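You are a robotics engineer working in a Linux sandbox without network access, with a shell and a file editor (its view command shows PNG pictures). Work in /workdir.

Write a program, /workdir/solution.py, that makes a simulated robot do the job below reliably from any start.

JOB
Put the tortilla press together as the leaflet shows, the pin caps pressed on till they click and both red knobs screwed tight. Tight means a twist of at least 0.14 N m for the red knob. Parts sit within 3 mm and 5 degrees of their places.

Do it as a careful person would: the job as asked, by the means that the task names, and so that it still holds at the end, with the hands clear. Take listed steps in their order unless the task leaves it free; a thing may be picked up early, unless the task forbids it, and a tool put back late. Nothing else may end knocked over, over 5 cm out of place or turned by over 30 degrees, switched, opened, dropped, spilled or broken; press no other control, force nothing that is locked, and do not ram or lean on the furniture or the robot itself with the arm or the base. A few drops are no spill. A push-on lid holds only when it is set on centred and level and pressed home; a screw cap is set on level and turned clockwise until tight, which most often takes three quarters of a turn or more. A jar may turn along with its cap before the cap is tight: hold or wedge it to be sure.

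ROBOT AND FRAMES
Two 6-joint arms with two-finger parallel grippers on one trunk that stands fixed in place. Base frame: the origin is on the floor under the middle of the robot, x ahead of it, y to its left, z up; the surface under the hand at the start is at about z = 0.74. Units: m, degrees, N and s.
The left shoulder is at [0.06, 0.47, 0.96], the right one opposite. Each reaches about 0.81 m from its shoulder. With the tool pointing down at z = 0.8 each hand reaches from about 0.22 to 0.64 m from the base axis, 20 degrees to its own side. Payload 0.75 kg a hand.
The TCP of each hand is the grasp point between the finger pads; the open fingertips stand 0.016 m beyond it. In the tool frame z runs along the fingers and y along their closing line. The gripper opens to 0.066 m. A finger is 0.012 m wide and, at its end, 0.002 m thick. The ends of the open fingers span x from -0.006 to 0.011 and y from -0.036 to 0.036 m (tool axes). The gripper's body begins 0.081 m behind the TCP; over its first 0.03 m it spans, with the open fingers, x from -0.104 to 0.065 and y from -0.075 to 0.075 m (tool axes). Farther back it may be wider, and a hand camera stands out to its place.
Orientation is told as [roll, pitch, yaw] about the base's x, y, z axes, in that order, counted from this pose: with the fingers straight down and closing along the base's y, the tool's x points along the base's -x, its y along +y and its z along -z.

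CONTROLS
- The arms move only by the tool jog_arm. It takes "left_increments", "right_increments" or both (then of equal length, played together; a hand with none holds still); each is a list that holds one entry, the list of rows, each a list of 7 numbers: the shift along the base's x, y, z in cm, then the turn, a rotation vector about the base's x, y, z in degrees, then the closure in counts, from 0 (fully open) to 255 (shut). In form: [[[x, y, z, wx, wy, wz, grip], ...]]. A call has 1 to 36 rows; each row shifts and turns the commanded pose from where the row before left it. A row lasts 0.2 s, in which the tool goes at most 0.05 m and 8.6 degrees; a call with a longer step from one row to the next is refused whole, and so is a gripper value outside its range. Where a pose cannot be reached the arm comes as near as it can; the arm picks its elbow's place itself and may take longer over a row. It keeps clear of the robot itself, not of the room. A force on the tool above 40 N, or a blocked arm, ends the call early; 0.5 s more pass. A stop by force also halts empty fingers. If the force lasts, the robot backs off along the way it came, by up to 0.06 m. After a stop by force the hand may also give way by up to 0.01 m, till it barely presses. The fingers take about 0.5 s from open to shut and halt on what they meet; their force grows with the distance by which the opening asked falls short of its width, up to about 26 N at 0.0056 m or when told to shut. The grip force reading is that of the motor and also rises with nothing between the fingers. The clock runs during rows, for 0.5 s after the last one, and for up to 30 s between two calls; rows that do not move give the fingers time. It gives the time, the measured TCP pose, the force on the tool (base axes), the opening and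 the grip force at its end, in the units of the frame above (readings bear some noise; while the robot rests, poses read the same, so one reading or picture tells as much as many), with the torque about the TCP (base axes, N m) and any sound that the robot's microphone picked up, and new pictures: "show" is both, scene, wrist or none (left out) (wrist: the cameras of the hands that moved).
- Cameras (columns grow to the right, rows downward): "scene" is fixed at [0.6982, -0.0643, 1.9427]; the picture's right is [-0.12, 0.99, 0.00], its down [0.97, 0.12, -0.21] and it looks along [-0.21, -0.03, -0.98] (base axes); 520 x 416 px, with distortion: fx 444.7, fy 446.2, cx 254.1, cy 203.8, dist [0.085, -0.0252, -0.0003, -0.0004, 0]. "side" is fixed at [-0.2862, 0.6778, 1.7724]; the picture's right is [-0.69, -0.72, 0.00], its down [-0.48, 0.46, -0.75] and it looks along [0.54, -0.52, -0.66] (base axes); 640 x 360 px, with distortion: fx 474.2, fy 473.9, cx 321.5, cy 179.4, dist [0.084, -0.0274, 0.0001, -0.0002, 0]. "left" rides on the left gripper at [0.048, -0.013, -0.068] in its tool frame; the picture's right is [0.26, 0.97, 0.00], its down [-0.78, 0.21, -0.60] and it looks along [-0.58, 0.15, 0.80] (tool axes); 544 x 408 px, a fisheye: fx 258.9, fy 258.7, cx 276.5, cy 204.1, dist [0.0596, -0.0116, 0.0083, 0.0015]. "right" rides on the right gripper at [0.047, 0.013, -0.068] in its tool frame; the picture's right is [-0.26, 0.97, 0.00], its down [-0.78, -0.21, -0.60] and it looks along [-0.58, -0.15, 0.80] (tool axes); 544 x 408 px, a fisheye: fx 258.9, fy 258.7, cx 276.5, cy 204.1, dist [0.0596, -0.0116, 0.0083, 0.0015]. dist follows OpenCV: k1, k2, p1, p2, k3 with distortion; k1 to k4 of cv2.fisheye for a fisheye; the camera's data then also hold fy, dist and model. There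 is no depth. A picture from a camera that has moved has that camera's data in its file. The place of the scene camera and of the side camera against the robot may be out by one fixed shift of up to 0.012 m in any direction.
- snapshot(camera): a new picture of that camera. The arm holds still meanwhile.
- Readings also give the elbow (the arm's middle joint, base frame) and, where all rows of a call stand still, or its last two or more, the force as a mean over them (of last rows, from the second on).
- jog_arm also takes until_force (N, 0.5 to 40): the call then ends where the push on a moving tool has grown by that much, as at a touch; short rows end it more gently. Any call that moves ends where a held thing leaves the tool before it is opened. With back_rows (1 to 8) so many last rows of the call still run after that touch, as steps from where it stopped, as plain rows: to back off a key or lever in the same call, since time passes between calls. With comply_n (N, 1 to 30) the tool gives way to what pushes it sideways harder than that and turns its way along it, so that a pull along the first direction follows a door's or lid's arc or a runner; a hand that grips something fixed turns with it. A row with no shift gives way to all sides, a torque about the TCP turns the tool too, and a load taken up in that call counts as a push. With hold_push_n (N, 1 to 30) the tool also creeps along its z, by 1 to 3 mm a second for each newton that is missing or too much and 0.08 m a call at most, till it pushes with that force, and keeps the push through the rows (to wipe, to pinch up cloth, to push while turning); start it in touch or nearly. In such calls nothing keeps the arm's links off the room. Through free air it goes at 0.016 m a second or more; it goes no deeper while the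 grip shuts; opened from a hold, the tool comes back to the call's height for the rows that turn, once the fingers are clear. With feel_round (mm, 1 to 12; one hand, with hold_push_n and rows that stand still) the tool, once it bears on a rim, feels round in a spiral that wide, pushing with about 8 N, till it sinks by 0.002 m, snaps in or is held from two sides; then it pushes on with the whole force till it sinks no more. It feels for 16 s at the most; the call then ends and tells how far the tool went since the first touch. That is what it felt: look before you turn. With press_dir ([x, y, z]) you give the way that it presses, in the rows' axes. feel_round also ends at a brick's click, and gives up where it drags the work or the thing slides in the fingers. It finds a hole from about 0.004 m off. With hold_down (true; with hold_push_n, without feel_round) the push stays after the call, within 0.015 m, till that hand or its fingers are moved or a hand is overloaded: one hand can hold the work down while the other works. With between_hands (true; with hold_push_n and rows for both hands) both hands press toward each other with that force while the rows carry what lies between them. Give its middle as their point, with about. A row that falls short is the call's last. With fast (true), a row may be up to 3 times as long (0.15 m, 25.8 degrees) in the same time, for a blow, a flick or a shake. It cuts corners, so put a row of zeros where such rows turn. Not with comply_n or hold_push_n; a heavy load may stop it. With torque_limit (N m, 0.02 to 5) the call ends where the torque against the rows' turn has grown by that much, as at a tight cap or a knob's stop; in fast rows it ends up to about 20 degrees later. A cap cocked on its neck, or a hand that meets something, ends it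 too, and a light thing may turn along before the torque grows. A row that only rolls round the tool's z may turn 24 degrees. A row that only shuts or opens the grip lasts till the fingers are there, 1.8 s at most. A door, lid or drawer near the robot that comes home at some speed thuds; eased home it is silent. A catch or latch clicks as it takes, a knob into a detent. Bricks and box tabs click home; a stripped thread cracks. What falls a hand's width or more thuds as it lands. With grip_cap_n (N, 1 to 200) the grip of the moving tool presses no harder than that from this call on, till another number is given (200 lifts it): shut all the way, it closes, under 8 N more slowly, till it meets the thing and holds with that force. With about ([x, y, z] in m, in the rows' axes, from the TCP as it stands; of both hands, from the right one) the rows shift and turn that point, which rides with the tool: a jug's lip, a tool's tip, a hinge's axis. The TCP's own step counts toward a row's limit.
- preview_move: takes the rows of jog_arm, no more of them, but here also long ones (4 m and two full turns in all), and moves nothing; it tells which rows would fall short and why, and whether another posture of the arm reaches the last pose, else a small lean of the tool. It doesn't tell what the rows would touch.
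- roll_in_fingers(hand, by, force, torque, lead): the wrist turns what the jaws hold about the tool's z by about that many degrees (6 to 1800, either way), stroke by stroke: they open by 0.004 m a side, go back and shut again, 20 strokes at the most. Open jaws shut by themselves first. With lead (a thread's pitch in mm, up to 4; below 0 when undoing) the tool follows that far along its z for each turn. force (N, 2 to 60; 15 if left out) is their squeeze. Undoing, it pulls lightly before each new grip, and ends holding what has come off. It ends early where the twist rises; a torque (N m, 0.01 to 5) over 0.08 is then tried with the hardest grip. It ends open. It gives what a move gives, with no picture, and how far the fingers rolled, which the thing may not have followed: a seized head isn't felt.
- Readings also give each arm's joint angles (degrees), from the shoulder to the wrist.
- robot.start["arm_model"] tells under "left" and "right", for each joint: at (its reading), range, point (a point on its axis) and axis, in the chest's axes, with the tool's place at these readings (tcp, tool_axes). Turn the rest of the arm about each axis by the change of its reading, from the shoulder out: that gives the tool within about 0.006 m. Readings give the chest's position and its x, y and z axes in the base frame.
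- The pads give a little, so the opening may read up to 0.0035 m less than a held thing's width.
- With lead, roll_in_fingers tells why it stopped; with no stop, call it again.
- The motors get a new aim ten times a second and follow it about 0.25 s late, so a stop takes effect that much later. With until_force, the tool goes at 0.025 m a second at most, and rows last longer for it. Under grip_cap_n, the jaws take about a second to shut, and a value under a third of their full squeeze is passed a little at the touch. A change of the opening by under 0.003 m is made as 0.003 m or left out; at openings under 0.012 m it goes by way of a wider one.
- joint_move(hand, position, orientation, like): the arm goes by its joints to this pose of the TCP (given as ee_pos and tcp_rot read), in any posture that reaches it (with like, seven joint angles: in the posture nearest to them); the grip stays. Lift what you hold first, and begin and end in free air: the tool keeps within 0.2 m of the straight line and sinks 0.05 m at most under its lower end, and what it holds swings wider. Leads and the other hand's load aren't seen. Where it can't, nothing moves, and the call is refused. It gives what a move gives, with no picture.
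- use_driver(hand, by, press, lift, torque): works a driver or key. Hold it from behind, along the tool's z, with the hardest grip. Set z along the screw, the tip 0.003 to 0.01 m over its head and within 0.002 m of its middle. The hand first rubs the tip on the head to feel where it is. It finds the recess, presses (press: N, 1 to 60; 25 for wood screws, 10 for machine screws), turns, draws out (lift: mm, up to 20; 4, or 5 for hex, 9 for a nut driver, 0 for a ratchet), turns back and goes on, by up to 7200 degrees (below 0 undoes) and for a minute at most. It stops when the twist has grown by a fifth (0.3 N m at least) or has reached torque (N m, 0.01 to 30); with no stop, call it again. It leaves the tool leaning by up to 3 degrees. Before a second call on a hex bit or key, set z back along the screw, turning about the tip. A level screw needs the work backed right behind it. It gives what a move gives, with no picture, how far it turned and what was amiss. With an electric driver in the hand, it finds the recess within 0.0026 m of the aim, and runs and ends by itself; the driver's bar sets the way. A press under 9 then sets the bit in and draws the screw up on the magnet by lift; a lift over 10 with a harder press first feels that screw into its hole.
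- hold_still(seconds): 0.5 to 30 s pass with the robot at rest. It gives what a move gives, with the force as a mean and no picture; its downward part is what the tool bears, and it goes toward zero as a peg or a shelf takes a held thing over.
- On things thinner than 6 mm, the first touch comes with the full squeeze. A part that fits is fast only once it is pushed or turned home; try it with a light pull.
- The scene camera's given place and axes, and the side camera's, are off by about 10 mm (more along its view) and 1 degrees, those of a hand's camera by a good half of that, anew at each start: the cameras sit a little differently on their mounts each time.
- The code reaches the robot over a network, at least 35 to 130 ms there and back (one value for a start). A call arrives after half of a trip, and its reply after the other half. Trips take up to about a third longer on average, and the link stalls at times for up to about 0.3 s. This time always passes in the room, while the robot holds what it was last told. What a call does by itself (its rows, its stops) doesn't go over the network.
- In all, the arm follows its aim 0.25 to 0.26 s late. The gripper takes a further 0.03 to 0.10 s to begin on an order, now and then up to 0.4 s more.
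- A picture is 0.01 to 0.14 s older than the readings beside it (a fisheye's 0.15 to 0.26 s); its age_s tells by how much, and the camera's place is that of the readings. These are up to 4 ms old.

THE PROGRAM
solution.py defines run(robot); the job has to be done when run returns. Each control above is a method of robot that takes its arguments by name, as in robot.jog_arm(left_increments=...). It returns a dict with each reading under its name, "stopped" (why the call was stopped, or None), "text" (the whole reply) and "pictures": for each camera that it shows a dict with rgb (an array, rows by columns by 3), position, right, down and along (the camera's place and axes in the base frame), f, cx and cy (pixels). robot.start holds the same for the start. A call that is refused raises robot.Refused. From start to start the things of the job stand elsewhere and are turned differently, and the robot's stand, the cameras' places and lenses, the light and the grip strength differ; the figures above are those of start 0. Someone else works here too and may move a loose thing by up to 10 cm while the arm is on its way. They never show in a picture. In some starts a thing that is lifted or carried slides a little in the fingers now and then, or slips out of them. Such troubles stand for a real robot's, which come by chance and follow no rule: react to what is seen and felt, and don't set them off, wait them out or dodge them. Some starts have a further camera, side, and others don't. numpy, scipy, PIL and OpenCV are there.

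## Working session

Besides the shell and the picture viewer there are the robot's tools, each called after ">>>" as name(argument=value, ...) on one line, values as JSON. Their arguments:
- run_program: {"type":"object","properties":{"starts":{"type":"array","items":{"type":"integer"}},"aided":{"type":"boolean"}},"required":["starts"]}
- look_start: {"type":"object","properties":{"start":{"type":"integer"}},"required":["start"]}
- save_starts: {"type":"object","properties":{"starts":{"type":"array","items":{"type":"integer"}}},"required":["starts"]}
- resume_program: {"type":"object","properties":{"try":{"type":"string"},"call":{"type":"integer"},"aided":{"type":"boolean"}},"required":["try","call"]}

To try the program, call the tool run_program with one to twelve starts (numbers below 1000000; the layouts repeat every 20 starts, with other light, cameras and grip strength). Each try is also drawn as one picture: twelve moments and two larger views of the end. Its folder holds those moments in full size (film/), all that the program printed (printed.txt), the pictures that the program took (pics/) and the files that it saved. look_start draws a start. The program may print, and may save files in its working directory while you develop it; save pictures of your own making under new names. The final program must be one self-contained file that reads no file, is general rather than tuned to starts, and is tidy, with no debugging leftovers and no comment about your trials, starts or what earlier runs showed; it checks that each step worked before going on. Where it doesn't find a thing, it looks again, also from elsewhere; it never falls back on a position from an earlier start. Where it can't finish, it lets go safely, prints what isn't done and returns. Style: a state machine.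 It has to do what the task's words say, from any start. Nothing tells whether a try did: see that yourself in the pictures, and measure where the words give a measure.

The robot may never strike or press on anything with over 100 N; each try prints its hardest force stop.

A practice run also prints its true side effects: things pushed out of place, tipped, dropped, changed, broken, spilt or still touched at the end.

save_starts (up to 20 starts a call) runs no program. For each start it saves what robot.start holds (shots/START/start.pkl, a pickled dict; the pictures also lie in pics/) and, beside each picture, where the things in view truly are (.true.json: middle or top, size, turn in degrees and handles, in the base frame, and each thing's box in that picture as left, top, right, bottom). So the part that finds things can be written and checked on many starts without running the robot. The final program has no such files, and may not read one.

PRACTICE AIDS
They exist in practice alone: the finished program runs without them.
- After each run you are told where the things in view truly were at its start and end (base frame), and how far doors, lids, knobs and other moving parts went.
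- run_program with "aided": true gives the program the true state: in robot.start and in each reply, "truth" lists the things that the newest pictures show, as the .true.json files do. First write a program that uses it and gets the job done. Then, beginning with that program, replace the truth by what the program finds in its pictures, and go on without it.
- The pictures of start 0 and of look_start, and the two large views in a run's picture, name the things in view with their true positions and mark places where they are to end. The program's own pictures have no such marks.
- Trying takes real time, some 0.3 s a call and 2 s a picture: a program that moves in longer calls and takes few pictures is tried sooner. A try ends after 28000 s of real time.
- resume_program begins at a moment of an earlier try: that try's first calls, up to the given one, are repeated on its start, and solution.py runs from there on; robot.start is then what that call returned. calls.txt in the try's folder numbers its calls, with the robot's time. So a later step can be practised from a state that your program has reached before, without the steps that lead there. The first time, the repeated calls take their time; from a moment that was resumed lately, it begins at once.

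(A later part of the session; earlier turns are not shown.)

```bash
cd /workdir && cat src/c_vision.py src/d_world.py
```

```text
# ---------------------------------------------------------------- pictures

def ramp(value, low, high):
    return np.clip((value - low) / (high - low), 0, 1)


def sample(image, uv):
    uv = uv.astype(np.float32)
    return cv2.remap(image, uv[..., 0], uv[..., 1], cv2.INTER_LINEAR, borderMode=cv2.BORDER_CONSTANT)


class Picture:
    """One camera picture with the robot's state at that time. Colours are judged against the tablecloth's."""

    def __init__(self, camera, data, state, tone=None):
        self.camera, self.state = camera, state
        self.focal, self.centre = np.float32([[data["f"], data["fy"]], [data["cx"], data["cy"]]])
        self.dist, self.fisheye = data["dist"], data["model"] == "fisheye"
        self.raw = data["rgb"]
        self.size = np.array(self.raw.shape[1::-1])
        self.tone, self.maps = tone, None

    def develop(self):
        """Work out the smoothed picture and how much each pixel looks like each colour."""
        if self.maps:
            return
        rgb = cv2.GaussianBlur(self.raw.astype(np.float32), (0, 0), 0.65)
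        log = np.log(rgb + 6)
        red, yellow = log[..., 0] - log[..., 1], log[..., 1] - log[..., 2]
        if self.tone is None:
            cloth = (red < 0.02) & (yellow < 0.1) & (rgb[..., 1] > 70)
        else:
            cloth = (np.abs(red - self.tone[0]) < 0.07) & (np.abs(yellow - self.tone[1]) < 0.09) & (rgb[..., 1] > 70)
        if cloth.sum() > (50 if self.tone is None else 8000):
            self.tone = [float(np.median(v[cloth])) for v in (red, yellow, rgb[..., 1])]
        self.tone = self.tone or [-0.15, -0.08, 170.0]
        red, yellow, light = red - self.tone[0], yellow - self.tone[1], rgb.max(2) / self.tone[2]
        lit = ramp(light, 0.07, 0.14)
        scarlet = ramp(red - 0.8 * np.maximum(yellow - 0.2, 0), 0.6, 0.85) * lit
        green = ramp(yellow - 2 * red, 0.35, 0.6) * ramp(-red, -0.06, 0.06) * lit
        warmth = red + 0.3 * np.minimum(yellow, red) - 0.14 * ramp(-light, -0.45, -0.25)
        wood = ramp(warmth, 0.24, 0.37) * (1 - ramp(red, 0.9, 1.1)) * lit
        paper = ramp(red, 0.09, 0.15) * ramp(-red, -0.34, -0.27) * ramp(-yellow, -0.33, -0.26) * ramp(light, 0.55, 0.7)
        cloth = ramp(-red, -0.2, -0.1) * (1 - green) * ramp(light, 0.25, 0.4)
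        self.maps = [wood, scarlet, green, paper, np.ones_like(wood), cloth]
        self.rgb = rgb * (170 / self.tone[2])
        dim = 0.45 * ramp(-light, -0.3, -0.2)
        glossy = [np.maximum(m, cv2.dilate(m, np.ones((9, 9))) * (1 - cloth) * 0.7) for m in (scarlet, green)]
        self.insides = [np.maximum(m, dim * (1 - cloth)) for m in (wood, *glossy)] + self.maps[PAPER:]
        self.valid = np.zeros_like(wood)
        self.valid[2:-2, 2:-2] = 1
        if self.fisheye:
            rows, columns = np.indices(wood.shape)
            self.valid *= np.hypot(columns - self.centre[0], rows - self.centre[1]) < 0.525 * self.size[0]

    def shelve(self):
        self.maps = self.insides = self.rgb = self.valid = None

    def project(self, points):
        """Pixels of points given in the camera's frame."""
        x, y, z = points[..., 0], points[..., 1], points[..., 2]
        k, r = self.dist, np.hypot(x, y) + 1e-9
        if self.fisheye:
            t = np.minimum(np.arctan2(r, z), 1.7)
            s = t * t
            gain = t * (1 + s * (k[0] + s * (k[1] + s * (k[2] + s * k[3])))) / r
        else:
            t = np.minimum(r / np.maximum(z, 1e-3), 1.2)
            gain = t * (1 + t * t * (k[0] + t * t * k[1])) / r
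        return points[..., :2] * gain[..., None] * self.focal + self.centre

    def shows(self, uv):
        inside = np.all((uv > 2) & (uv < self.size - 3), -1)
        return inside & (norm(uv - self.centre, axis=-1) < 0.52 * self.size[0]) if self.fisheye else inside

    def silhouette(self, shape, C):
        mask = np.zeros(self.raw.shape[:2], np.uint8)
        for piece in shape.pieces:
            if len(piece) < 40:
                piece = np.vstack([(piece[:, None] * w + piece * (1 - w)).reshape(-1, 3) for w in (0.25, 0.5)])
            uv = self.project(apply(C, piece)).astype(np.float32)
            if not np.all(np.abs(uv - self.size / 2) < self.size * 0.62, 1).any():
                continue
            cv2.fillConvexPoly(mask, np.round(cv2.convexHull(uv) * 8).astype(np.int32), 1, shift=3)
        return mask


def cast_all(scene, rays):
    """Distance to the first of the (shape, pose) pairs that each ray from the camera meets, and its index."""
    best, who = np.full(len(rays), np.inf), np.full(len(rays), -1)
    for k, (shape, C) in enumerate(scene):
        to = apply(C, shape.bound[:3])
        near = np.flatnonzero(to @ to - np.maximum(rays @ to, 0) ** 2 < shape.bound[3] ** 2)
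        if len(near):
            t = shape.cast(-C[:3, 3] @ C[:3, :3], rays[near] @ C[:3, :3])
            closer = t < best[near]
            best[near[closer]], who[near[closer]] = t[closer], k
    return best, who


class Edges:
    """The edges of a shape that should show in a picture, each with the brightness steps found across it."""

    def __init__(self, picture, shape, C, others, spacing=3.0, limit=450):
        self.picture, self.shape = picture, shape
        origin = -C[:3, 3] @ C[:3, :3]
        sight = shape.P - origin
        far = norm(sight, axis=1)
        sight /= far[:, None]
        a, b = np.sum(sight * shape.A, 1), np.sum(sight * shape.B, 1)
        rim = (a < 0) != (b < 0)
        length = picture.focal[0] * shape.step / far * np.sqrt(np.maximum(1 - np.sum(sight * shape.T, 1) ** 2, 0))
        use = (rim | ((np.maximum(a, b) < -0.12) & ~shape.smooth)) & (shape.rank < length / spacing)
        use[use] = picture.shows(picture.project(apply(C, shape.P[use])))
        use = np.flatnonzero(use)
        use = np.sort(use[np.argsort(shape.rank[use] / length[use])[:2 * limit]])
        out = unit(shape.A[use] + shape.B[use])
        along = np.where(shape.smooth[use, None], unit(np.cross(out, sight[use])), shape.T[use])
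        side = unit(np.cross(along, sight[use]))
        side *= np.where(np.sum(side * out, 1) < 0, -1, 1)[:, None]
        points, side = apply(C, shape.P[use]), side @ C[:3, :3].T
        pixel = far[use, None] / picture.focal[0]
        clear = shape.cast(origin, unit(shape.P[use] + 2e-4 * out - origin)) > far[use] - 5e-4
        scene = [(shape, C)] + others
        outer, behind = cast_all(scene, unit(points + 1.5 * pixel * side))
        inner = cast_all(others, unit(points - 1.5 * pixel * side))[0]
        keep = clear & (inner > far[use] - 0.001) & ((outer > far[use] - 0.002) | (behind == 0))
        keep &= np.cumsum(keep) * 0.618034 % 1 < limit / max(keep.sum(), 1)
        alike = np.array([s.material == shape.material for s, _ in scene] + [False])
        self.index, self.side = use[keep], side[keep]
        self.points, self.rim = shape.P[self.index], rim[self.index]
        self.colour, self.mark = shape.colour[self.index], shape.mark[self.index]
        self.free = self.rim & (behind[keep] < 0) & ~self.mark
        self.strong = self.rim & ~self.mark & (~alike[behind[keep]] | (self.colour != WOOD) & (behind[keep] > 0))
        self.along = along[keep] @ C[:3, :3].T
        self.count = len(self.index)

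    def linearise(self, C):
        points = apply(C, self.points)
        uv = self.picture.project(points)
        slope = np.stack([(self.picture.project(points + 1e-6 * e) - uv) * 1e6 for e in np.eye(3)], 2)
        tangent = unit(np.einsum("nij,nj->ni", slope, self.along))
        normal = np.c_[-tangent[:, 1], tangent[:, 0]]
        normal *= np.where(np.einsum("ni,nij,nj->n", normal, slope, self.side) < 0, -1, 1)[:, None]
        push = np.einsum("ni,nij->nj", normal, slope)
        self.uv, self.normal, self.tangent = uv, normal, tangent
        self.J = np.c_[push, np.cross(points - C[:3, 3], push)]

    def scan(self, reach, keep=4):
        """Find the likeliest steps within `reach` pixels to either side of each edge point."""
        picture = self.picture
        step = 0.5 if reach < 12 else 1.0
        offsets = np.arange(-math.ceil(reach) - 4, math.ceil(reach) + 4.01, step)
        grid = self.uv[:, None] + offsets[None, :, None] * self.normal[:, None]
        rgb = sum(sample(picture.rgb, grid + k * self.tangent[:, None]) for k in (-1.2, 0, 1.2)) / 3
        own = np.zeros(grid.shape[:2], np.float32)
        for colour in np.unique(self.colour):
            own[self.colour == colour] = sample(picture.insides[colour], grid[self.colour == colour])
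        cloth, valid = sample(picture.maps[CLOTH], grid), sample(picture.valid, grid)
        one = round(1 / step)

        def at(values, shift):
            return values[:, 3 * one + shift:values.shape[1] - 3 * one + shift]

        def change(shift):
            after, before = at(rgb, shift + one), at(rgb, shift - one)
            return norm(after - before, axis=2), after + before

        (left, _), (rise, level), (right, _) = change(-1), change(0), change(1)
        contrast = rise / np.sqrt(ramp(level.mean(2), -20, 240))
        inside = np.maximum(at(own, -2 * one), at(own, -3 * one))
        plausible = np.where(self.mark[:, None], 1, 0.1 + 0.9 * np.where(self.rim[:, None], inside,
                                                                         np.maximum(inside, at(own, 2 * one))))
        outside = np.maximum(at(cloth, 2 * one), at(cloth, 3 * one))
        weight = np.where(self.free[:, None], 0.45 + 0.55 * outside, np.where(self.strong, 0.8, 0.5)[:, None])
        weight = weight * plausible * ramp(contrast, 5, 24) * (rise >= np.maximum(left, right)) * (at(valid, 0) > 0.99)
        best = np.argsort(-weight, axis=1)[:, :keep]
        left, rise, right, self.weight = (np.take_along_axis(v, best, 1) for v in (left, rise, right, weight))
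        shift = np.clip((left - right) / np.minimum(left - 2 * rise + right, -1e-6) / 2, -0.5, 0.5)
        self.offset = offsets[best + 3 * one] + shift * step
        middle = len(offsets) // 2
        self.seen = valid[:, middle] > 0.99
        self.lit = 0.2 + 0.8 * ramp(rgb[:, middle - 3 * one:middle + 3 * one].max((1, 2)), 55, 100)

    def search(self, cover, reach, rng):
        """The twist within the given covariance that lays the edges on the most steps."""
        root = np.linalg.cholesky(cover + 1e-14 * np.eye(6))
        thin = slice(None, None, 1 + self.count // 160)
        G, offset, weight = self.J[thin] @ root, self.offset[thin], self.weight[thin]
        values, axes = np.linalg.eigh(G.T @ G / len(G))
        tries, blur = rng.normal(size=(1200, 6)) * 1.3, max(reach / 5, 0.8)
        tries[0] = 0
        while True:
            bins = np.arange(-reach - blur, reach + 1.5 * blur, blur / 2)
            table = (weight[:, None] * np.exp(-0.5 * ((bins[:, None] - offset[:, None]) / blur) ** 2)).max(2)
            table[:, [0, -1]] = 0
            cells = np.clip(np.rint((tries @ G.T - bins[0]) / (blur / 2)), 0, len(bins) - 1).astype(int)
            score = table[np.arange(len(G)), cells].mean(1) - 0.004 * np.sum(tries * tries, 1)
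            elite = tries[np.argsort(-score)[:12]]
            if blur < 0.85:
                return root @ elite[0]
            scale = np.minimum(0.6 * blur / np.sqrt(np.maximum(values, 1e-9)), 0.7)
            tries = np.vstack([elite, np.repeat(elite, 50, 0) + (rng.normal(size=(600, 6)) * scale) @ axes.T])
            blur = max(blur * 0.65, 0.8)

    def settle(self, start, cover, before):
        """Robust least squares from the twist `start`; `before` is how far the pose has left its prior already."""
        prior, d = np.linalg.inv(cover + 1e-14 * np.eye(6)), start
        J = np.c_[self.J, self.rim]
        for width in (1.6, 1.2, 1.0, 0.9):
            miss = self.offset - (self.J @ d)[:, None]
            fit = self.weight / (1 + (miss / width) ** 2) ** 2
            pick = np.argmax(fit, 1)[:, None]
            self.miss, w, self.found = (np.take_along_axis(v, pick, 1)[:, 0] for v in (miss, fit, self.weight))
            w = w * 5 / max(1, w.sum() / 40)
            H, g = J.T @ (w[:, None] * J), J.T @ (w * self.miss)
            swell = H[:6, 6] / (H[6, 6] + 1 / 0.25 ** 2)
            H, g = H[:6, :6] - np.outer(swell, H[6, :6]), g[:6] - swell * g[6]
            move = np.linalg.solve(H + prior, g - prior @ (before + d))
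            d, g = d + move, g - H @ move
        self.H, self.g = H, g
        self.good = (np.abs(self.miss) < 1.1) * ramp(self.found, 0.1, 0.4)
        judged = self.strong & self.seen
        self.support = float(np.maximum(self.good, self.lit)[judged].sum())
        self.quality = float(self.good[judged].sum() / max(self.support, 1))
        return d


def fit_shape(picture, shape, C, cover, others, rng):
    """Fit a shape's pose C in the camera's frame, known within `cover`. Returns the pose and its edges, or None."""
    start, edges = C, None
    for attempt in range(4):
        edges = Edges(picture, shape, C, others)
        if edges.strong.sum() < 8:
            return None
        edges.linearise(C)
        scatter = math.sqrt(np.percentile(np.einsum("ni,ij,nj->n", edges.J, cover, edges.J), 85))
        reach = min(3 * scatter + 1.5, 70) if attempt == 0 else min(3 * scatter + 1.5, 2.5 + 0.25 * moved)
        edges.scan(reach, 4 if reach < 15 else 7)
        shrink = min(1.0, reach / (3 * scatter)) ** 2
        guess = edges.search(cover * shrink, reach, rng) if reach > 3 else np.zeros(6)
        d = edges.settle(guess, cover, twist_to(start, C))
        C, moved = nudged(C, d), np.percentile(np.abs(edges.J @ d), 90)
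        if moved < 2.5:
            break
    return C, edges


def mark_contrast(picture, shape, C, scene):
    """How clearly the shape's holes look dark and its studs grey, summed over those in view."""
    total = 0.0
    marks = [(centre, normal, 2.8, 9.0, True) for centre, normal, _, _ in shape.holes]
    marks += [(np.append(v.mean(0)[:2], v[:, 2].min() + 0.002) * 1000, Z, 1.0, 8.0, False)
              for v, colour in zip(shape.pieces, shape.colours) if colour == OTHER]
    for centre, normal, inner, outer, hole in marks:
        ring = unit(lathe([(0, 1)], int(np.argmax(np.abs(normal))), sides=8))
        points = apply(C, (centre + np.vstack([ring * inner, ring * outer])) / 1000)
        far, uv = norm(points, axis=1), picture.project(points)
        facing = -unit(points[0]) @ C[:3, :3] @ normal
        pixels = picture.focal[0] * (0.007 * facing if hole else 0.004) / far[0]
        if pixels > 2 and picture.shows(uv).all() and (cast_all(scene, unit(points))[0] > far - 0.003).all():
            rgb = sample(picture.rgb, uv[None])[0] + 10
            value = rgb.max(1) if hole else rgb[:, 0] / rgb[:, 2]
            total += min(pixels / 5, 1) * (1 - value[:8].mean() / np.median(value[8:]))
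    return total


# ---------------------------------------------------------------- what is where

def sigmas(mm, degrees):
    return np.r_[np.broadcast_to(mm, 3) / 1000, np.radians(np.broadcast_to(degrees, 3))]


def cross_matrix(v):
    return np.array([[0, -v[2], v[1]], [v[2], 0, -v[0]], [-v[1], v[0], 0]])


SIDES = ("left", "right")
STATES = 6 * 26
JOINT_OFFSETS = np.radians([1.0, 0.6, 0.7, 2.8, 2.0, 3.0])
HAND_PLAY = sigmas(0.5, 0.2)
TABLE_PLAY = sigmas((5, 5, 0.05), (0.05, 0.05, 5))


class Node:
    """A frame with an uncertain pose in its parent's frame; it owns six states of the filter."""

    def __init__(self, slot, parent, local):
        self.states, self.parent, self.local = slice(6 * slot, 6 * slot + 6), parent, local

    def pose(self):
        return self.parent.pose() @ self.local if self.parent else self.local

    def correct(self, local, change):
        self.local = nudged(local, change)

    def jacobian(self, point):
        J = self.parent.jacobian(point) if self.parent else np.zeros((6, STATES))
        R = self.parent.pose()[:3, :3] if self.parent else np.eye(3)
        lever = cross_matrix(self.pose()[:3, 3] - point)
        J[:, self.states] = np.block([[R, lever @ R], [np.zeros((3, 3)), R]])
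        return J


class Flange(Node):
    """The tool where the joint readings and their unknown offsets put it."""

    def __init__(self, slot, chain):
        super().__init__(slot, None, np.zeros(6))
        self.chain, self.q, self.cached = chain, None, None

    def read(self, q):
        self.q, self.cached = q, None

    def pose(self):
        if self.cached is None:
            self.cached = self.chain.pose(self.q + self.local)
        return self.cached

    def correct(self, local, change):
        self.local, self.cached = local + change, None

    def jacobian(self, point):
        J = np.zeros((6, STATES))
        J[:, self.states] = self.chain.jacobian(self.q + self.local, point)
        return J


class Part(Node):
    def __init__(self, slot, kind):
        super().__init__(slot, None, np.eye(4))
        self.kind, self.shape, self.known = kind, SHAPES[kind], False
        self.doubt, self.certainty, self.play = 0, 0.0, TABLE_PLAY


class World:
    """One Kalman filter over the arms' offsets, the cameras' places and the parts' poses."""

    KINDS = ("leaflet", "base", "plate", "lever", "rest", "tall", "tall", "short", "short",
             "pin", "pin", "knob", "knob", "cap", "cap")

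    def __init__(self, start):
        self.rng = np.random.default_rng(0)
        self.P = np.zeros((STATES, STATES))
        slots = itertools.count()
        chest = np.array(start["chest position"])
        self.chains = {s: Chain(start["arm_model"][s], chest) for s in SIDES}
        self.flanges = {s: Flange(next(slots), self.chains[s]) for s in SIDES}
        self.hands = {s: Node(next(slots), self.flanges[s], np.eye(4)) for s in SIDES}
        self.state, self.tones, self.cameras = None, {}, {}
        self.set_state(self.read_state(start))
        for name, data in start["pictures"].items():
            axes = Rotation.from_matrix(np.c_[data["right"], data["down"], data["along"]])
            given = frame(data["position"], axes.as_matrix())
            if name in SIDES:
                given = inv(self.flanges[name].pose()) @ given
            self.cameras[name] = Node(next(slots), self.hands.get(name), given)
        self.parts = [Part(next(slots), kind) for kind in self.KINDS]
        self.nodes = [*self.flanges.values(), *self.hands.values(), *self.cameras.values(), *self.parts]
        self.doubt_calibration()

    def of_kind(self, kind):
        return [p for p in self.parts if p.kind == kind]

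    def read_state(self, reply):
        state = {}
        for s in SIDES:
            R = Rotation.from_euler("xyz", reply[s + "_tcp_rot"], degrees=True).as_matrix() @ TOOL_DOWN
            state[s] = (self.chains[s].read(reply[s + "_joint angles"], frame(reply[s + "_ee_pos"], R)),
                        reply[s + "_opening"])
        return state

    def set_state(self, state):
        """Take over joint readings. The farther an arm has moved, the less is known of its hand's play."""
        for s in SIDES:
            moved = np.abs(state[s][0] - self.state[s][0]).max() if self.state else 1.0
            kept, hand = math.exp(-moved / 0.25), self.hands[s]
            self.flanges[s].read(state[s][0])
            hand.local = nudged(np.eye(4), kept * twist_to(np.eye(4), hand.local))
            self.P[hand.states] *= kept
            self.P[:, hand.states] *= kept
            self.loosen(hand, HAND_PLAY * math.sqrt(1 - kept ** 2))
        self.state = state

    def loosen(self, node, sigma):
        """Add uncertainty: six standard deviations, or a covariance."""
        self.P[node.states, node.states] += np.diag(sigma ** 2) if sigma.ndim == 1 else sigma

    def reset(self, node, sigma):
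        self.P[node.states] = self.P[:, node.states] = 0
        self.loosen(node, sigma)

    def put(self, part, parent, local, sigma, play=TABLE_PLAY):
        """Give a part a pose in its parent's frame; `play` is how it could shift there unnoticed."""
        part.parent, part.local, part.known, part.doubt, part.play = parent, local, True, 0, play
        self.reset(part, sigma)

    def doubt_calibration(self):
        for s in SIDES:
            self.reset(self.flanges[s], JOINT_OFFSETS)
        for name, camera in self.cameras.items():
            R = camera.local[:3, :3]
            shift, tilt = ((4, 4, 9), 0.7) if name in SIDES else ((12, 12, 20), 1.2)
            axes = np.kron(np.eye(2), R) * sigmas(shift, tilt)
            self.reset(camera, axes @ axes.T)

    def picture(self, camera, data):
        picture = Picture(camera, data, self.state, self.tones.get(camera))
        picture.develop()
        self.tones[camera] = picture.tone
        return picture

    def posture(self, side):
        return self.flanges[side].q + self.flanges[side].local

    def arm_shapes(self, side):
        hand, half = self.hands[side].pose(), self.state[side][1] / 2
        chain, q = self.chains[side], self.posture(side)
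        links = ((chain.shoulder, q[1] + chain.bend), (chain.links(q)[1], q[1] + q[2]))
        return ([(PALM, hand)] + [(f, hand @ frame(Y * half * s)) for f, s in zip(FINGERS, (1, -1))]
                + [(LINK, frame(at, spin(2, q[0]) @ spin(1, pitch))) for at, pitch in links])

    def scene_from(self, camera, without=()):
        """All known shapes with their poses in a camera's frame."""
        view = inv(self.cameras[camera].pose())
        things = [(p.shape, p.pose()) for p in self.parts if p.known and p not in without]
        for side in SIDES:
            things += self.arm_shapes(side)[side == camera:]
        return [(shape, view @ T) for shape, T in things]

    def relation(self, camera, part):
        """A part's pose in a camera's frame, and how it changes with the states."""
        eye, T = self.cameras[camera].pose(), part.pose()
        J = part.jacobian(T[:3, 3]) - self.cameras[camera].jacobian(T[:3, 3])
        return inv(eye) @ T, np.kron(np.eye(2), eye[:3, :3].T) @ J

    def measure(self, picture, part):
        C, A = self.relation(picture.camera, part)
        if not picture.shows(picture.project(apply(C, part.shape.skin))).any():
            return None
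        far = norm(apply(C, part.shape.bound[:3]))
        floor = np.diag(sigmas(0.1 + 0.8 * far, 0.1) ** 2)
        cover = A @ self.P @ A.T + floor
        fit = fit_shape(picture, part.shape, C, cover, self.scene_from(picture.camera, [part]), self.rng)
        if fit is None:
            return None
        found, edges = fit
        soften = np.linalg.inv(np.eye(6) + edges.H @ floor)
        edges.H, edges.g, edges.pose = soften @ edges.H, soften @ edges.g, found
        pull = edges.H @ twist_to(C, found) + edges.g
        shift = cover @ np.linalg.solve(np.eye(6) + edges.H @ cover, pull)
        edges.surprise = math.sqrt(max(shift @ np.linalg.solve(cover, shift), 0))
        return edges

    def absorb(self, camera, part, edges):
        """Iterated Kalman update with one fitted pose."""
        before, change = [n.local for n in self.nodes], np.zeros(STATES)
        for _ in range(4):
            C, A = self.relation(camera, part)
            gain = self.P @ A.T @ np.linalg.inv(np.eye(6) + edges.H @ A @ self.P @ A.T)
            step = gain @ (edges.H @ (twist_to(C, edges.pose) + A @ change) + edges.g) - change
            change += step
            for node, local in zip(self.nodes, before):
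                node.correct(local, change[node.states])
            if np.abs(step).max() < 0.004:
                break
        self.P -= gain @ edges.H @ A @ self.P
        self.P = (self.P + self.P.T) / 2

    def check_direction(self, picture, part):
        """Gather what the holes and studs tell about which end is which; turn the part round if it is wrong."""
        flip = frame(R=turn(Z, 180))
        C, scene = self.relation(picture.camera, part)[0], self.scene_from(picture.camera, [part])
        part.certainty += mark_contrast(picture, part.shape, C, scene)
        part.certainty -= mark_contrast(picture, part.shape, C @ flip, scene)
        if part.certainty < 0:
            part.local, part.certainty = part.local @ flip, -part.certainty

    def bare_share(self, picture, part):
        """How much of the place where a part should show is bare cloth."""
        C, shape = self.relation(picture.camera, part)[0], part.shape
        points, middle = apply(C, shape.skin), apply(C, shape.bound[:3])
        facing = -np.sum(unit(points) * unit(shape.skin_area @ C[:3, :3].T), 1) > 0.4
        points += unit(middle - points) * min(2 * norm(middle) / picture.focal[0], 0.006)
        uv = picture.project(points)
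        use = facing & picture.shows(uv)
        use[use] = cast_all(self.scene_from(picture.camera, [part]), unit(points[use]))[0] > norm(points[use], axis=1)
        return float(sample(picture.maps[CLOTH], uv[None, use]).mean()) if use.sum() > 0.3 * facing.sum() + 2 else 0.0

    def track(self, picture, part):
        """Fit a part where it is expected; if that doesn't suit, allow for its having shifted."""
        edges = self.measure(picture, part)
        if edges and edges.support >= 20 and (edges.quality < 0.65 or edges.surprise > 4.5):
            firm = self.P.copy()
            self.loosen(part, part.play)
            again = self.measure(picture, part)
            if again and again.support >= 20 and again.quality > max(0.7, edges.quality + (0.15 if edges.surprise < 4.5 else -0.05)):
                note("shifted", part.kind, picture.camera, "%.2f %.1f -> %.2f %.1f" % (edges.quality, edges.surprise, again.quality, again.surprise), twist_to(self.relation(picture.camera, part)[0], again.pose) * np.r_[[1000] * 3, [57.3] * 3])  #D
                return again
            self.P = firm
        return edges

    def observe(self, picture, parts, trust=False):
        """Fit these parts in a picture and learn from the good fits. Returns the fits by part."""
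        fits = {}
        for part in parts:
            edges = (self.measure if trust else self.track)(picture, part) if part.known else None
            if edges:
                fits[part] = edges
                edges.taken = edges.quality > 0.55 and edges.support >= 10 and edges.surprise < 6
                if edges.taken:
                    self.absorb(picture.camera, part, edges)
                    part.doubt = 0
                    if part.kind in ("lever", "cap") and part.parent is None:
                        self.check_direction(picture, part)
                elif not trust and self.bare_share(picture, part) > 0.3:
                    part.doubt += 2
                elif not trust and edges.support >= 25 and edges.quality < 0.3:
                    part.doubt += 1
        return fits
```

```bash
cd /workdir && cat src/g_plan.py src/h_skills.py src/i_mount.py
```

```text
# ---------------------------------------------------------------- planning

CONTACT = np.array([0.002, 0.0, 0.010])
NEVER = 1000.0
LOOSE = ("plate", "lever", "tall", "short", "pin", "knob", "cap")


class Grasp:
    """A way to hold a part: the tool's pose in the part's frame. Only some are fit for mounting the part."""

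    def __init__(self, point, closing, lean, width, cost, mounts=True):
        z = turn(closing, lean) @ -Z
        R = np.c_[np.cross(closing, z), closing, z]
        self.point, self.width, self.cost, self.mounts = np.array(point) / 1000, width / 1000, cost, mounts
        self.tool = frame(self.point - R @ CONTACT, R)


def both_ways(*values):
    return sorted({*values, *(-v for v in values)})


def upright_grasps(*heights):
    return [Grasp((0, 0, height), closing, lean, width, cost + 1.5 * k + (lean / 30) ** 2, abs(lean) < 50)
            for closing, width, cost in ((X, 30, 0), (Y, 20, 3)) for k, height in enumerate(heights)
            for lean in both_ways(0, 15, 25, 35, 45, 55)]


def bar_grasps(point):
    return [Grasp(point, Y * s, lean, 30, (lean / 22) ** 2) for s in (1, -1) for lean in both_ways(0, 10, 20, 30, 40)]


def axial_grasps(point, toward):
    """For parts that are pushed home along their x axis: the hand leans that way."""
    return [Grasp(point, Y * s, -toward * lean * s, 22, ((lean - 42) / 12) ** 2 if lean > 30 else 1, lean > 30)
            for s in (1, -1) for lean in (-45, -20, 0, 20, 35, 42, 50)]


GRASPS = {
    "tall": upright_grasps(62, 88), "short": upright_grasps(57),
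    "plate": bar_grasps((9, 0, 28)), "lever": bar_grasps((1, 0, 14)),
    "pin": axial_grasps((-2, 0, 0), 1), "cap": axial_grasps((3, 0, 0), -1),
    "knob": [Grasp((0, 0, 22), Y, lean, 34, (lean / 30) ** 2, lean == 0) for lean in both_ways(0, 18, 35, 50)],
}
ALIKE = {kind: np.array([frame(R=turn(axis, 360 * k / count)) for k in range(count)]) for kind, axis, count in (
    ("tall", Z, 2), ("short", Z, 2), ("plate", Z, 1), ("lever", Z, 1), ("pin", X, 24), ("cap", X, 8), ("knob", Z, 18))}


def backed(T, distance):
    """Tool poses drawn back, half along the fingers and half upward."""
    T = np.array(T)
    T[..., :3, 3] += unit(Z - T[..., :3, 2]) * distance
    return T


def lifted(T, height):
    T = np.array(T)
    T[..., 2, 3] += height
    return T


def strain(chain, q):
    """How awkward postures are."""
    margin = chain.margin(q)
    return np.where(margin < 0, NEVER, (np.maximum(20 - margin, 0) / 10) ** 2)


def crowding(gap, least=0.001):
    return np.where(gap < least, NEVER, np.maximum(0.012 - gap, 0) * 200)


class Station:
    """Where a part is taken or put: `ways` holds, for each variant, the part's poses from its rest to free air.
    `costs` tells for each side, grasp and variant how well it suits."""

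    def __init__(self, world, kind, ways, extra=0.0, cost=0.0, sides=SIDES):
        self.world, self.kind, self.ways, self.cost, self.checked = world, kind, ways, cost, False
        tools = ways[None] @ np.array([g.tool for g in GRASPS[kind]])[:, None, None]
        tools = np.concatenate([backed(tools[:, :, :1], 0.05), tools], 2)
        level = np.abs(tools[:, :, 1, 2, 1]) < 0.2
        self.costs, self.q = np.full((2,) + level.shape, NEVER), np.zeros((2,) + tools.shape[:3] + (6,))
        for k, side in enumerate(SIDES):
            if side in sides:
                chain = world.chains[side]
                self.q[k, level] = chain.solve(tools[level])
                smooth = np.abs(np.diff(self.q[k], axis=2)).max((2, 3)) < 1.0
                cost = strain(chain, self.q[k]).max(2) + extra + 10 * np.abs(tools[:, :, 1, 2, 1])
                self.costs[k] = np.where(level & smooth, cost, NEVER)

    @classmethod
    def resting(cls, world, kind, T, skews=(0,), **options):
        """A free-standing part. With skews, it may also be taken a little askew, and turns as the fingers shut."""
        middle = apply(T, SHAPES[kind].bound[:3])
        poses = np.vstack([turned(T, Z, skew, middle) @ ALIKE[kind] for skew in skews])
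        extra = np.repeat(np.abs(skews) * 0.3, len(ALIKE[kind]))
        return cls(world, kind, np.stack([poses, lifted(poses, 0.03)], 1), extra, **options)

    def check(self, ignore):
        """Add what the surroundings cost."""
        for k, side in enumerate(SIDES):
            obstacles = Obstacles(self.world, side, ignore, other_arm=False)
            for g, grasp in enumerate(GRASPS[self.kind]):
                live = self.costs[k, g] < NEVER
                if live.any():
                    q = self.q[k, g, live]
                    gap = obstacles.of_arm(q.reshape(-1, 6), grasp.width + 0.016).reshape(len(q), -1)
                    self.costs[k, g, live] += crowding(gap.min(1))
        self.checked = True


class Carry:
    """One trip of a part in a hand: how it is taken, and to which poses it is brought."""

    def __init__(self, side, grasp, taken, way, mounts, cost):
        self.side, self.grasp, self.taken, self.way, self.mounts, self.cost = side, grasp, taken, way, mounts, cost


class Planner:
    """Plans how parts get to their seats, by way of free places on the table where one grasp won't do."""

    def __init__(self, world):
        self.world, self.rng, self.reserved = world, world.rng, []

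    def free_places(self, part, count=140):
        world, rest = self.world, RESTS[part.kind][0]
        xy = self.rng.uniform((0.22, -0.56), (0.66, 0.56), (900, 2))
        xy[::3] = self.rng.uniform((0.22, -0.2), (0.5, 0.2), (300, 2))
        poses = np.array([flat(x, y, self.rng.uniform(0, 360)) @ rest for x, y in xy])
        points = carried(poses, part.shape.points[::max(1, len(part.shape.points) // 60)])
        gap = Obstacles(world, "left", [part], other_arm=False).of_points(points, table=False)
        room = Obstacles(world, "left", world.parts, False, self.reserved).of_points(points, table=False)
        good = np.flatnonzero((gap > 0.022) & (room > 0.008) & (points[..., 1].max(1) < 0.58))[:count]
        return [Station.resting(world, part.kind, poses[i], cost=6 + (0.05 - gap[i]) * 200 + (0.05 - room[i]) * 80
                                + self.rng.uniform(0, 0.5)) for i in good]

    def carry(self, part, seat, ignore=(), aside=False):
        """The next trip toward the seat, or None. With `aside` the part is only to be put out of the way."""
        kind, ignore = part.kind, [part, *ignore]
        grasps, skews = GRASPS[kind], (0, 12, -12, 22, -22) if kind in ("tall", "short") else (0,)
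        origin = Station.resting(self.world, kind, part.pose(), skews)
        origin.check(ignore)
        holding = np.array([g.cost for g in grasps]) + self.rng.uniform(0, 0.2, len(grasps))
        mounting = seat.costs.min(2) + np.where([g.mounts for g in grasps], holding, NEVER)
        direct = origin.costs.min(2) + mounting + NEVER * aside
        places = self.free_places(part) if direct.min() > 9 and origin.costs.min() < NEVER else []
        chain, cost = [], direct.min()
        choice = np.unravel_index(np.argmin(direct), direct.shape)
        while places:
            trip = self.by_way_of(places, origin.costs.min(2), holding, mounting, aside)
            unchecked = [p for p in trip[1] if not p.checked]
            if trip[0] >= cost:
                break
            if not unchecked:
                cost, chain, choice = trip
                break
            for place in unchecked:
                place.check(ignore)
        note("carry", kind, "cost %.1f" % cost, "direct %.1f" % direct.min(), choice, [p.ways[0, 0, :2, 3] for p in chain])  #D
        if cost >= NEVER:
            return None
        goal = chain[0] if chain else seat
        return Carry(SIDES[choice[0]], grasps[choice[1]], inv(part.pose()) @ origin.ways[np.argmin(origin.costs[choice]), 0],
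                     goal.ways[np.argmin(goal.costs[choice])], not chain, cost)

    @staticmethod
    def by_way_of(places, taking, holding, mounting, aside):
        """The cheapest way over one or two of the places: (cost, places, first side and grasp)."""
        at = np.array([p.costs.min(2).ravel() for p in places])
        fees, hold = np.array([p.cost for p in places]), np.tile(holding, 2) * 0.5
        last = fees + np.minimum((at + mounting.ravel()).min(1), 60 if aside else NEVER)
        onward = at + hold + last[:, None]
        second = fees + (at + onward.min(0)).min(1)
        first = at + hold + np.minimum(last, second)[:, None] + taking.ravel()
        p, g = np.unravel_index(np.argmin(first), first.shape)
        chain = [places[p]]
        if second[p] < last[p]:
            chain.append(places[np.argmin(onward[:, np.argmin(at[p] + onward.min(0))])])
        return first[p, g], chain, np.unravel_index(g, taking.shape)

    def loose_parts(self):
        return [p for p in self.world.parts if p.known and p.kind in LOOSE and p.parent is None]

    def drag(self, part, grasps, goals, tries=600):
        """The best way found to slide a part to one of the (pose, cost) goals:
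        (cost, side, grasp, the part's poses, loose parts in the way)."""
        world, start, u = self.world, part.pose(), np.linspace(0, 1, 13)
        others, options = [p for p in self.loose_parts() if p is not part], []
        for _ in range(tries):
            (goal, fee), grasp = goals[self.rng.integers(len(goals))], grasps[self.rng.integers(len(grasps))]
            a, b = apply(start, grasp.point), apply(goal, grasp.point)
            bulge = self.rng.normal(size=3) * (0.2, 0.2, 0) * norm(b - a)
            held = a + u[:, None] * (b - a) + (4 * u * (1 - u))[:, None] * bulge
            swing = wrap(heading(goal[:3, 0]) - heading(start[:3, 0])) * (u + self.rng.uniform(-0.8, 0.8) * u * (1 - u))
            poses = np.tile(np.eye(4), (len(u), 1, 1))
            poses[:, :3, :3] = spin(2, np.radians(swing)) @ start[:3, :3]
            poses[:, :3, 3] = held - poses[:, :3, :3] @ grasp.point
            fee += grasp.cost + 12 * twisting(poses, grasp.point, part.shape.bound[3]) + abs(swing[-1]) / 45
            for side in SIDES:
                q = world.chains[side].solve(np.vstack([backed(poses[:1] @ grasp.tool, 0.05), poses @ grasp.tool]))
                cost = fee + strain(world.chains[side], q).max()
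                if cost < NEVER and np.abs(np.diff(q, axis=0)).max() < 1:
                    options.append((cost, side, grasp, poses, q))
        best = (NEVER,)
        for cost, side, grasp, poses, q in sorted(options, key=lambda o: o[0])[:120]:
            if cost > best[0]:
                break
            rim = carried(poses, part.shape.P[part.shape.rank < 220 / len(part.shape.P)])

            def gaps(obstacles):
                return np.minimum(obstacles.of_points(rim, table=False), obstacles.of_arm(q[1:], grasp.width + 0.01, table=False))

            fixed = gaps(Obstacles(world, side, [part, *others], other_arm=False))
            if fixed.min() > min(0.012, fixed[0] - 0.001):
                near = [(p, gaps(Obstacles(world, side, other_arm=False, only=p))) for p in others]
                blockers = [p for p, gap in near if gap.min() < min(0.016, max(gap[0] - 0.001, 0.005))]
                cost += 100 * max(0.04 - fixed[3:].min(), 0) + sum(9 if p.shape.bound[3] > 0.1 else 3 for p in blockers)
                if cost < best[0]:
                    best = (cost, side, grasp, poses, blockers)
        return best

    def viewpoint(self, arm, targets, toward=None, distance=0.17, extra=()):
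        """A pose from which the hand's camera sees these points, if possible from the direction `toward`:
        (cost, pose)."""
        world, count, targets = self.world, 500, np.atleast_2d(targets)
        tools = np.array([frame(R=tool_axes(*angles)) for angles in self.rng.uniform((-180, -20, -25), (180, 60, 25), (count, 3))])
        sight = tools[:, :3, :3] @ unit(np.array([-0.3, 0.08 * arm.sign, 1]))
        far = distance * self.rng.uniform(0.85, 1.2, count) * np.where(np.arange(count) % 3, 1, 1.7)
        eyes = targets.mean(0) - sight * far[:, None]
        tools[:, :3, 3] = eyes - tools[:, :3, :3] @ world.cameras[arm.side].local[:3, 3]
        q = arm.chain.solve(tools)
        cost = 0.5 * strain(arm.chain, q) + 4 * far / distance + 0.4 * np.abs(q - arm.posture()).max(1)
        if toward is not None:
            cost += 8 * (1 + sight @ unit(toward))
        order = [k for k in np.argsort(cost)[:80] if cost[k] < 100]
        if not order:
            return NEVER, None
        obstacles = Obstacles(world, arm.side, extra=extra)
        gaps = obstacles.of_arm(q[order], arm.opening, arm.load())
        for k, gap in zip(order, gaps):
            view = frame(-eyes[k])
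            rays = targets - eyes[k]
            hits = cast_all([(s, view @ T) for s, T in obstacles.solids], unit(rays))[0]
            cost[k] += NEVER * (gap < 0.022) + 10 * np.mean(hits < norm(rays, axis=1) - 0.012)
        k = min(order, key=lambda k: cost[k])
        return cost[k], tools[k]


def twisting(poses, point, radius):
    """The hardest twist on the fingers while a flat thing slides along these poses, as a share of its worst."""
    shift = np.diff(poses[:, :2, 3], axis=0)
    swing = np.diff(np.unwrap(np.arctan2(poses[:, 1, 0], poses[:, 0, 0]))) * radius
    arm = (poses[:-1, :3, :3] @ point)[:, :2] / radius
    moment = swing - (arm[:, 0] * shift[:, 1] - arm[:, 1] * shift[:, 0])
    return np.max(np.abs(moment) / (np.hypot(norm(shift, axis=1), swing) + 1e-6))


# ---------------------------------------------------------------- looking, taking and putting

SURVEY = ((0.34, 0.16, 0.95, -45, 10), (0.48, 0.21, 0.95, -90, 20), (0.33, 0.13, 0.97, 20, 0),
          (0.45, 0.30, 0.98, 0, 22), (0.30, 0.38, 0.95, -15, -12), (0.42, 0.36, 0.96, -55, 5))


def about(point, origin, sigma):
    """Covariance at a frame's origin of shifts, and of turns about another point."""
    A = np.block([[np.eye(3), cross_matrix(point - origin)], [np.zeros((3, 3)), np.eye(3)]]) * sigma
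    return A @ A.T


def swung(T, a, b, centre):
    """T turned about `centre` the shortest way that takes the direction a to b."""
    axis = np.cross(a, b)
    return turned(T, unit(axis), math.degrees(math.atan2(norm(axis), a @ b)), centre)


class Skills:
    """What the hands can do with loose parts."""

    def __init__(self, robot):
        self.rig = Rig(robot)
        self.world, self.arms = self.rig.world, self.rig.arms
        self.planner, self.base = Planner(self.world), self.world.of_kind("base")[0]

    def other(self, arm):
        return self.arms[SIDES[arm.side == "left"]]

    def park(self):
        for arm in self.arms.values():
            arm.park()

    def look(self, *cameras):
        """Take pictures and follow all parts in them. Returns the parts that were seen."""
        seen, world = set(), self.world
        self.pictures = self.rig.shoot(*cameras)
        for picture in self.pictures:
            before = dev_before(world)  #D
            fits = world.observe(picture, sorted(world.parts[1:], key=lambda p: p.parent in world.hands.values()))
            seen |= {part for part, edges in fits.items() if edges.taken}
            dev_overlay(world, picture, fits, before)  #D
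        return seen

    def sweep(self, jitter=0.0):
        """Pictures of the whole table from both hands."""
        pictures = []
        for place in SURVEY:
            x, y, z, yaw, lean = place + self.world.rng.uniform(-1, 1, 5) * (0.02, 0.01, 0, 25, 4) * jitter
            goals = {arm: frame((x, y * arm.sign, z), tool_axes(yaw * arm.sign, lean)) for arm in self.arms.values()}
            self.rig.play({arm: arm.rows(arm.between(arm.posture(), arm.solve(T))) for arm, T in goals.items()})
            pictures += self.rig.shoot(*SIDES)
        return pictures

    def watch(self, targets, toward=None, arms=None, distance=0.17, extra=()):
        """Bring a free hand's camera to where it sees these points. Returns the arm, or None."""
        options = [(*self.planner.viewpoint(arm, targets, toward, distance, extra), arm) for arm in arms or self.arms.values()]
        cost, T, arm = min(options, key=lambda option: option[0])
        note("watch", arm.side, "%.1f" % cost)  #D
        if cost >= NEVER or arm.route(arm.solve(T), arm.opening) is None:
            return None
        arm.travel(T)
        return arm

    def sight(self, arm, part):
        """Look at a part with this hand's camera, to be sure where it is."""
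        for _ in range(2):
            if part in self.look(arm.side):
                return
            if part.doubt >= 2:
                break
        part.doubt = max(part.doubt, 2)
        raise Lost(f"the {part.kind} isn't where it was")

    def reach_for(self, arm, part, grasp, taken=np.eye(4), spare=0.018):
        """Bring the open fingers round a part, and shut them."""
        direction = part.pose()[:3, 0]

        def target():
            if part.pose()[:3, 0] @ direction < 0:
                raise Trouble(f"the {part.kind} lies the other way round")
            return part.pose() @ taken @ grasp.tool

        arm.travel(backed(target(), 0.055), grasp.width + spare)
        self.sight(arm, part)
        arm.line(backed(target(), 0.022))
        self.sight(arm, part)
        arm.settle(backed(target(), 0.022), 0.002)
        arm.line(target(), 0.008)
        arm.settle(target(), 0.0012, tries=2)
        arm.grip(0.0)
        note("gripped", part.kind, "%.1f" % (arm.width() * 1000), "force", self.rig.reply[arm.side + "_gripper_force"])  #D
        if not -0.0055 < arm.width() - grasp.width < 0.003:
            self.let_go(arm, grasp.width + spare)
            self.world.loosen(part, TABLE_PLAY)
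            raise Trouble(f"the {part.kind} wasn't gripped squarely")

    def take(self, arm, part, grasp, taken):
        """Pick a part up and measure how it sits in the fingers."""
        askew = min(angle(taken, alike) for alike in ALIKE[part.kind]) > 5
        self.reach_for(arm, part, grasp, taken, 0.028 if askew else 0.018)
        local = inv(arm.pose()) @ part.pose() @ taken
        local = swung(local, local[:3, :3] @ grasp.tool[:3, 1], Y, apply(local, grasp.point))
        local = shifted(local, -Y * apply(local, grasp.point)[1])
        self.world.put(part, arm.node, local, self.in_fingers(part, local, (3 if askew else 1.2, 0.6, 1.0), (0.8, 1.5, 1.2)),
                       self.in_fingers(part, local, (3, 0.2, 3), (1, 6, 1)))
        arm.held, arm.grasp = part, grasp
        arm.line(lifted(arm.intended(), 0.03))
        self.check_hold(arm)

    @staticmethod
    def in_fingers(part, local, mm, degrees):
        cover = about(CONTACT, local[:3, 3], sigmas(mm, degrees))
        if part.kind in ("knob", "pin"):
            axis = np.r_[0, 0, 0, local[:3, 2 if part.kind == "knob" else 0]]
            keep = np.eye(6) - np.outer(axis, axis)
            cover = keep @ cover @ keep
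        return cover

    def check_hold(self, arm):
        if arm.width() < arm.grasp.width - 0.008:
            raise Trouble(f"the {arm.held.kind} slipped out of the {arm.side} hand")

    def bring(self, arm, T):
        """Carry the held part to the pose T. It may slide in the fingers on the way."""
        arm.travel(T @ inv(arm.held.local))
        self.check_hold(arm)
        self.world.loosen(arm.held, self.in_fingers(arm.held, arm.held.local, (0.6, 0.1, 0.6), (0.2, 1.2, 0.2)))

    def align(self, arm, goal, cameras, tolerance=0.001, point=np.zeros(3), needed=(), tries=4):
        """Look and correct until a point of the held part is where the pose goal() puts it."""
        part, missing = arm.held, {arm.held, *needed}
        for attempt in range(tries):
            missing -= self.look(*cameras)
            if any(p.doubt >= 2 for p in missing):
                break
            T, spot = goal() @ inv(part.local), apply(part.local, point)
            error = arm.error(T, spot)
            note("align", part.kind, attempt, "%.1f" % (error * 1000), twist_to(arm.pose(), T) * np.r_[[1000] * 3, [57.3] * 3], [p.kind for p in missing])  #D
            if error > tolerance:
                arm.line(T)
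                arm.settle(T, tolerance, spot)
            if error < 3 * tolerance and not missing:
                return
        if missing:
            raise Lost("can't make out the " + " and the ".join(p.kind for p in missing))

    def let_go(self, arm, opening, back=0.05):
        arm.held = None
        arm.grip(min(opening, FULL_OPENING))
        arm.line(backed(arm.intended(), back))

    def release(self, arm, parent, local, sigma, play=TABLE_PLAY):
        """Open the hand, leaving the held part at this pose in the parent's frame."""
        part = arm.held
        self.world.put(part, parent, local, sigma, play)
        self.let_go(arm, arm.grasp.width + 0.016)
        return part

    def put_down(self, arm, way):
        self.bring(arm, way[-1])
        self.align(arm, lambda: lifted(way[0], 0.012), [arm.side], 0.003, tries=2)
        arm.line(lifted(way[0], -0.001) @ inv(arm.held.local), 0.005, free=False)
        T = arm.held.pose()
        part = self.release(arm, None, shifted(way[0], (T - way[0])[:3, 3] * (1, 1, 0)), sigmas((2, 2, 0.2), (0.1, 0.1, 3)))
        self.sight(arm, part)

    def slide(self, arm, part, grasp, poses):
        """Drag a heavy or distant part over the table."""
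        self.reach_for(arm, part, grasp, spare=0.010)
        hold = inv(part.pose()) @ arm.intended()
        offset = twist_to(poses[0], part.pose()) * (1, 1, 0, 0, 0, 1)
        stops = [arm.solve(nudged(T, offset * u) @ hold) for T, u in zip(poses, np.linspace(1, 0, len(poses)))]
        count = math.ceil(max(np.sum(norm(np.diff(poses[:, :3, 3], axis=0), axis=1)) / 0.008, angle(poses[0], poses[-1]) / 2.5)) + 3
        path = np.array([np.interp(eased(count), np.linspace(0, 1, len(stops)), q) for q in np.transpose(stops)]).T
        try:
            arm.follow(path, free=False)
        finally:
            T = arm.pose() @ inv(hold)
            self.world.put(part, None, flat(T[0, 3], T[1, 3], heading(T[:3, 0])), about(T[:3, :3] @ grasp.point, 0, sigmas((5, 5, 0.2), (0.05, 0.05, 8))))
        arm.line(frame(arm.pose()[:3, 3], arm.intended()[:3, :3]), free=False)
        self.let_go(arm, grasp.width + 0.010)
        self.sight(arm, part)


# ---------------------------------------------------------------- mounting the parts

class Seat:
    """Where a part of some kind belongs: its pose in the host's frame, and the shift from which it is brought in."""

    def __init__(self, name, kind, host, place, yaw, entry, sides=SIDES):
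        self.name, self.kind, self.host, self.sides, self.part = name, kind, host, sides, None
        self.local, self.entry = frame(np.array(place) / 1000, turn(Z, yaw)), np.array(entry) / 1000

    def pose(self, out=0.0, host=None):
        """The part's pose when it is `out` metres from home."""
        return (self.host.pose() if host is None else host) @ shifted(self.local, unit(self.entry) * out)

    def station(self, world, host=None):
        home, entry = (self.pose(out, host) @ ALIKE[self.kind] for out in (0.003, norm(self.entry)))
        return Station(world, self.kind, np.stack([home, entry, lifted(entry, 0.02)], 1), sides=self.sides)


class Fitter(Skills):
    """How each kind of part is mounted."""

    def mount_upright(self, arm, seat, alike):
        part, out = arm.held, norm(seat.entry)
        self.bring(arm, lifted(seat.pose(out + 0.004) @ alike, 0.025))
        self.align(arm, lambda: lifted(seat.pose(out + 0.004) @ alike, 0.012), [arm.side], 0.003, needed=[self.base], tries=2)
        self.align(arm, lambda: lifted(seat.pose(out) @ alike, 0.002), [arm.side], 0.001, Z * 0.015, [self.base])
        for depth in (0.028, 0.012, -0.0015):
            arm.line(lifted(seat.pose(depth) @ alike, 0.0005) @ inv(part.local), 0.004, free=False)
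            self.look(arm.side)
            note("upright", depth, twist_to(seat.local @ alike, inv(self.base.pose()) @ part.pose()) * np.r_[[1000] * 3, [57.3] * 3], self.rig.reply[arm.side + "_force"])  #D
        local = inv(self.base.pose()) @ part.pose()
        local = shifted(seat.local, X * (local - seat.local)[0, 3])
        self.release(arm, self.base, local, sigmas((2, 0.4, 0.2), (0.4, 0.5, 1)), sigmas((4, 0.3, 0.2), (0.3, 0.5, 1)))
        self.sight(arm, part)
        note("upright seated", twist_to(seat.local, part.local) * np.r_[[1000] * 3, [57.3] * 3])  #D
        seat.part = part
```

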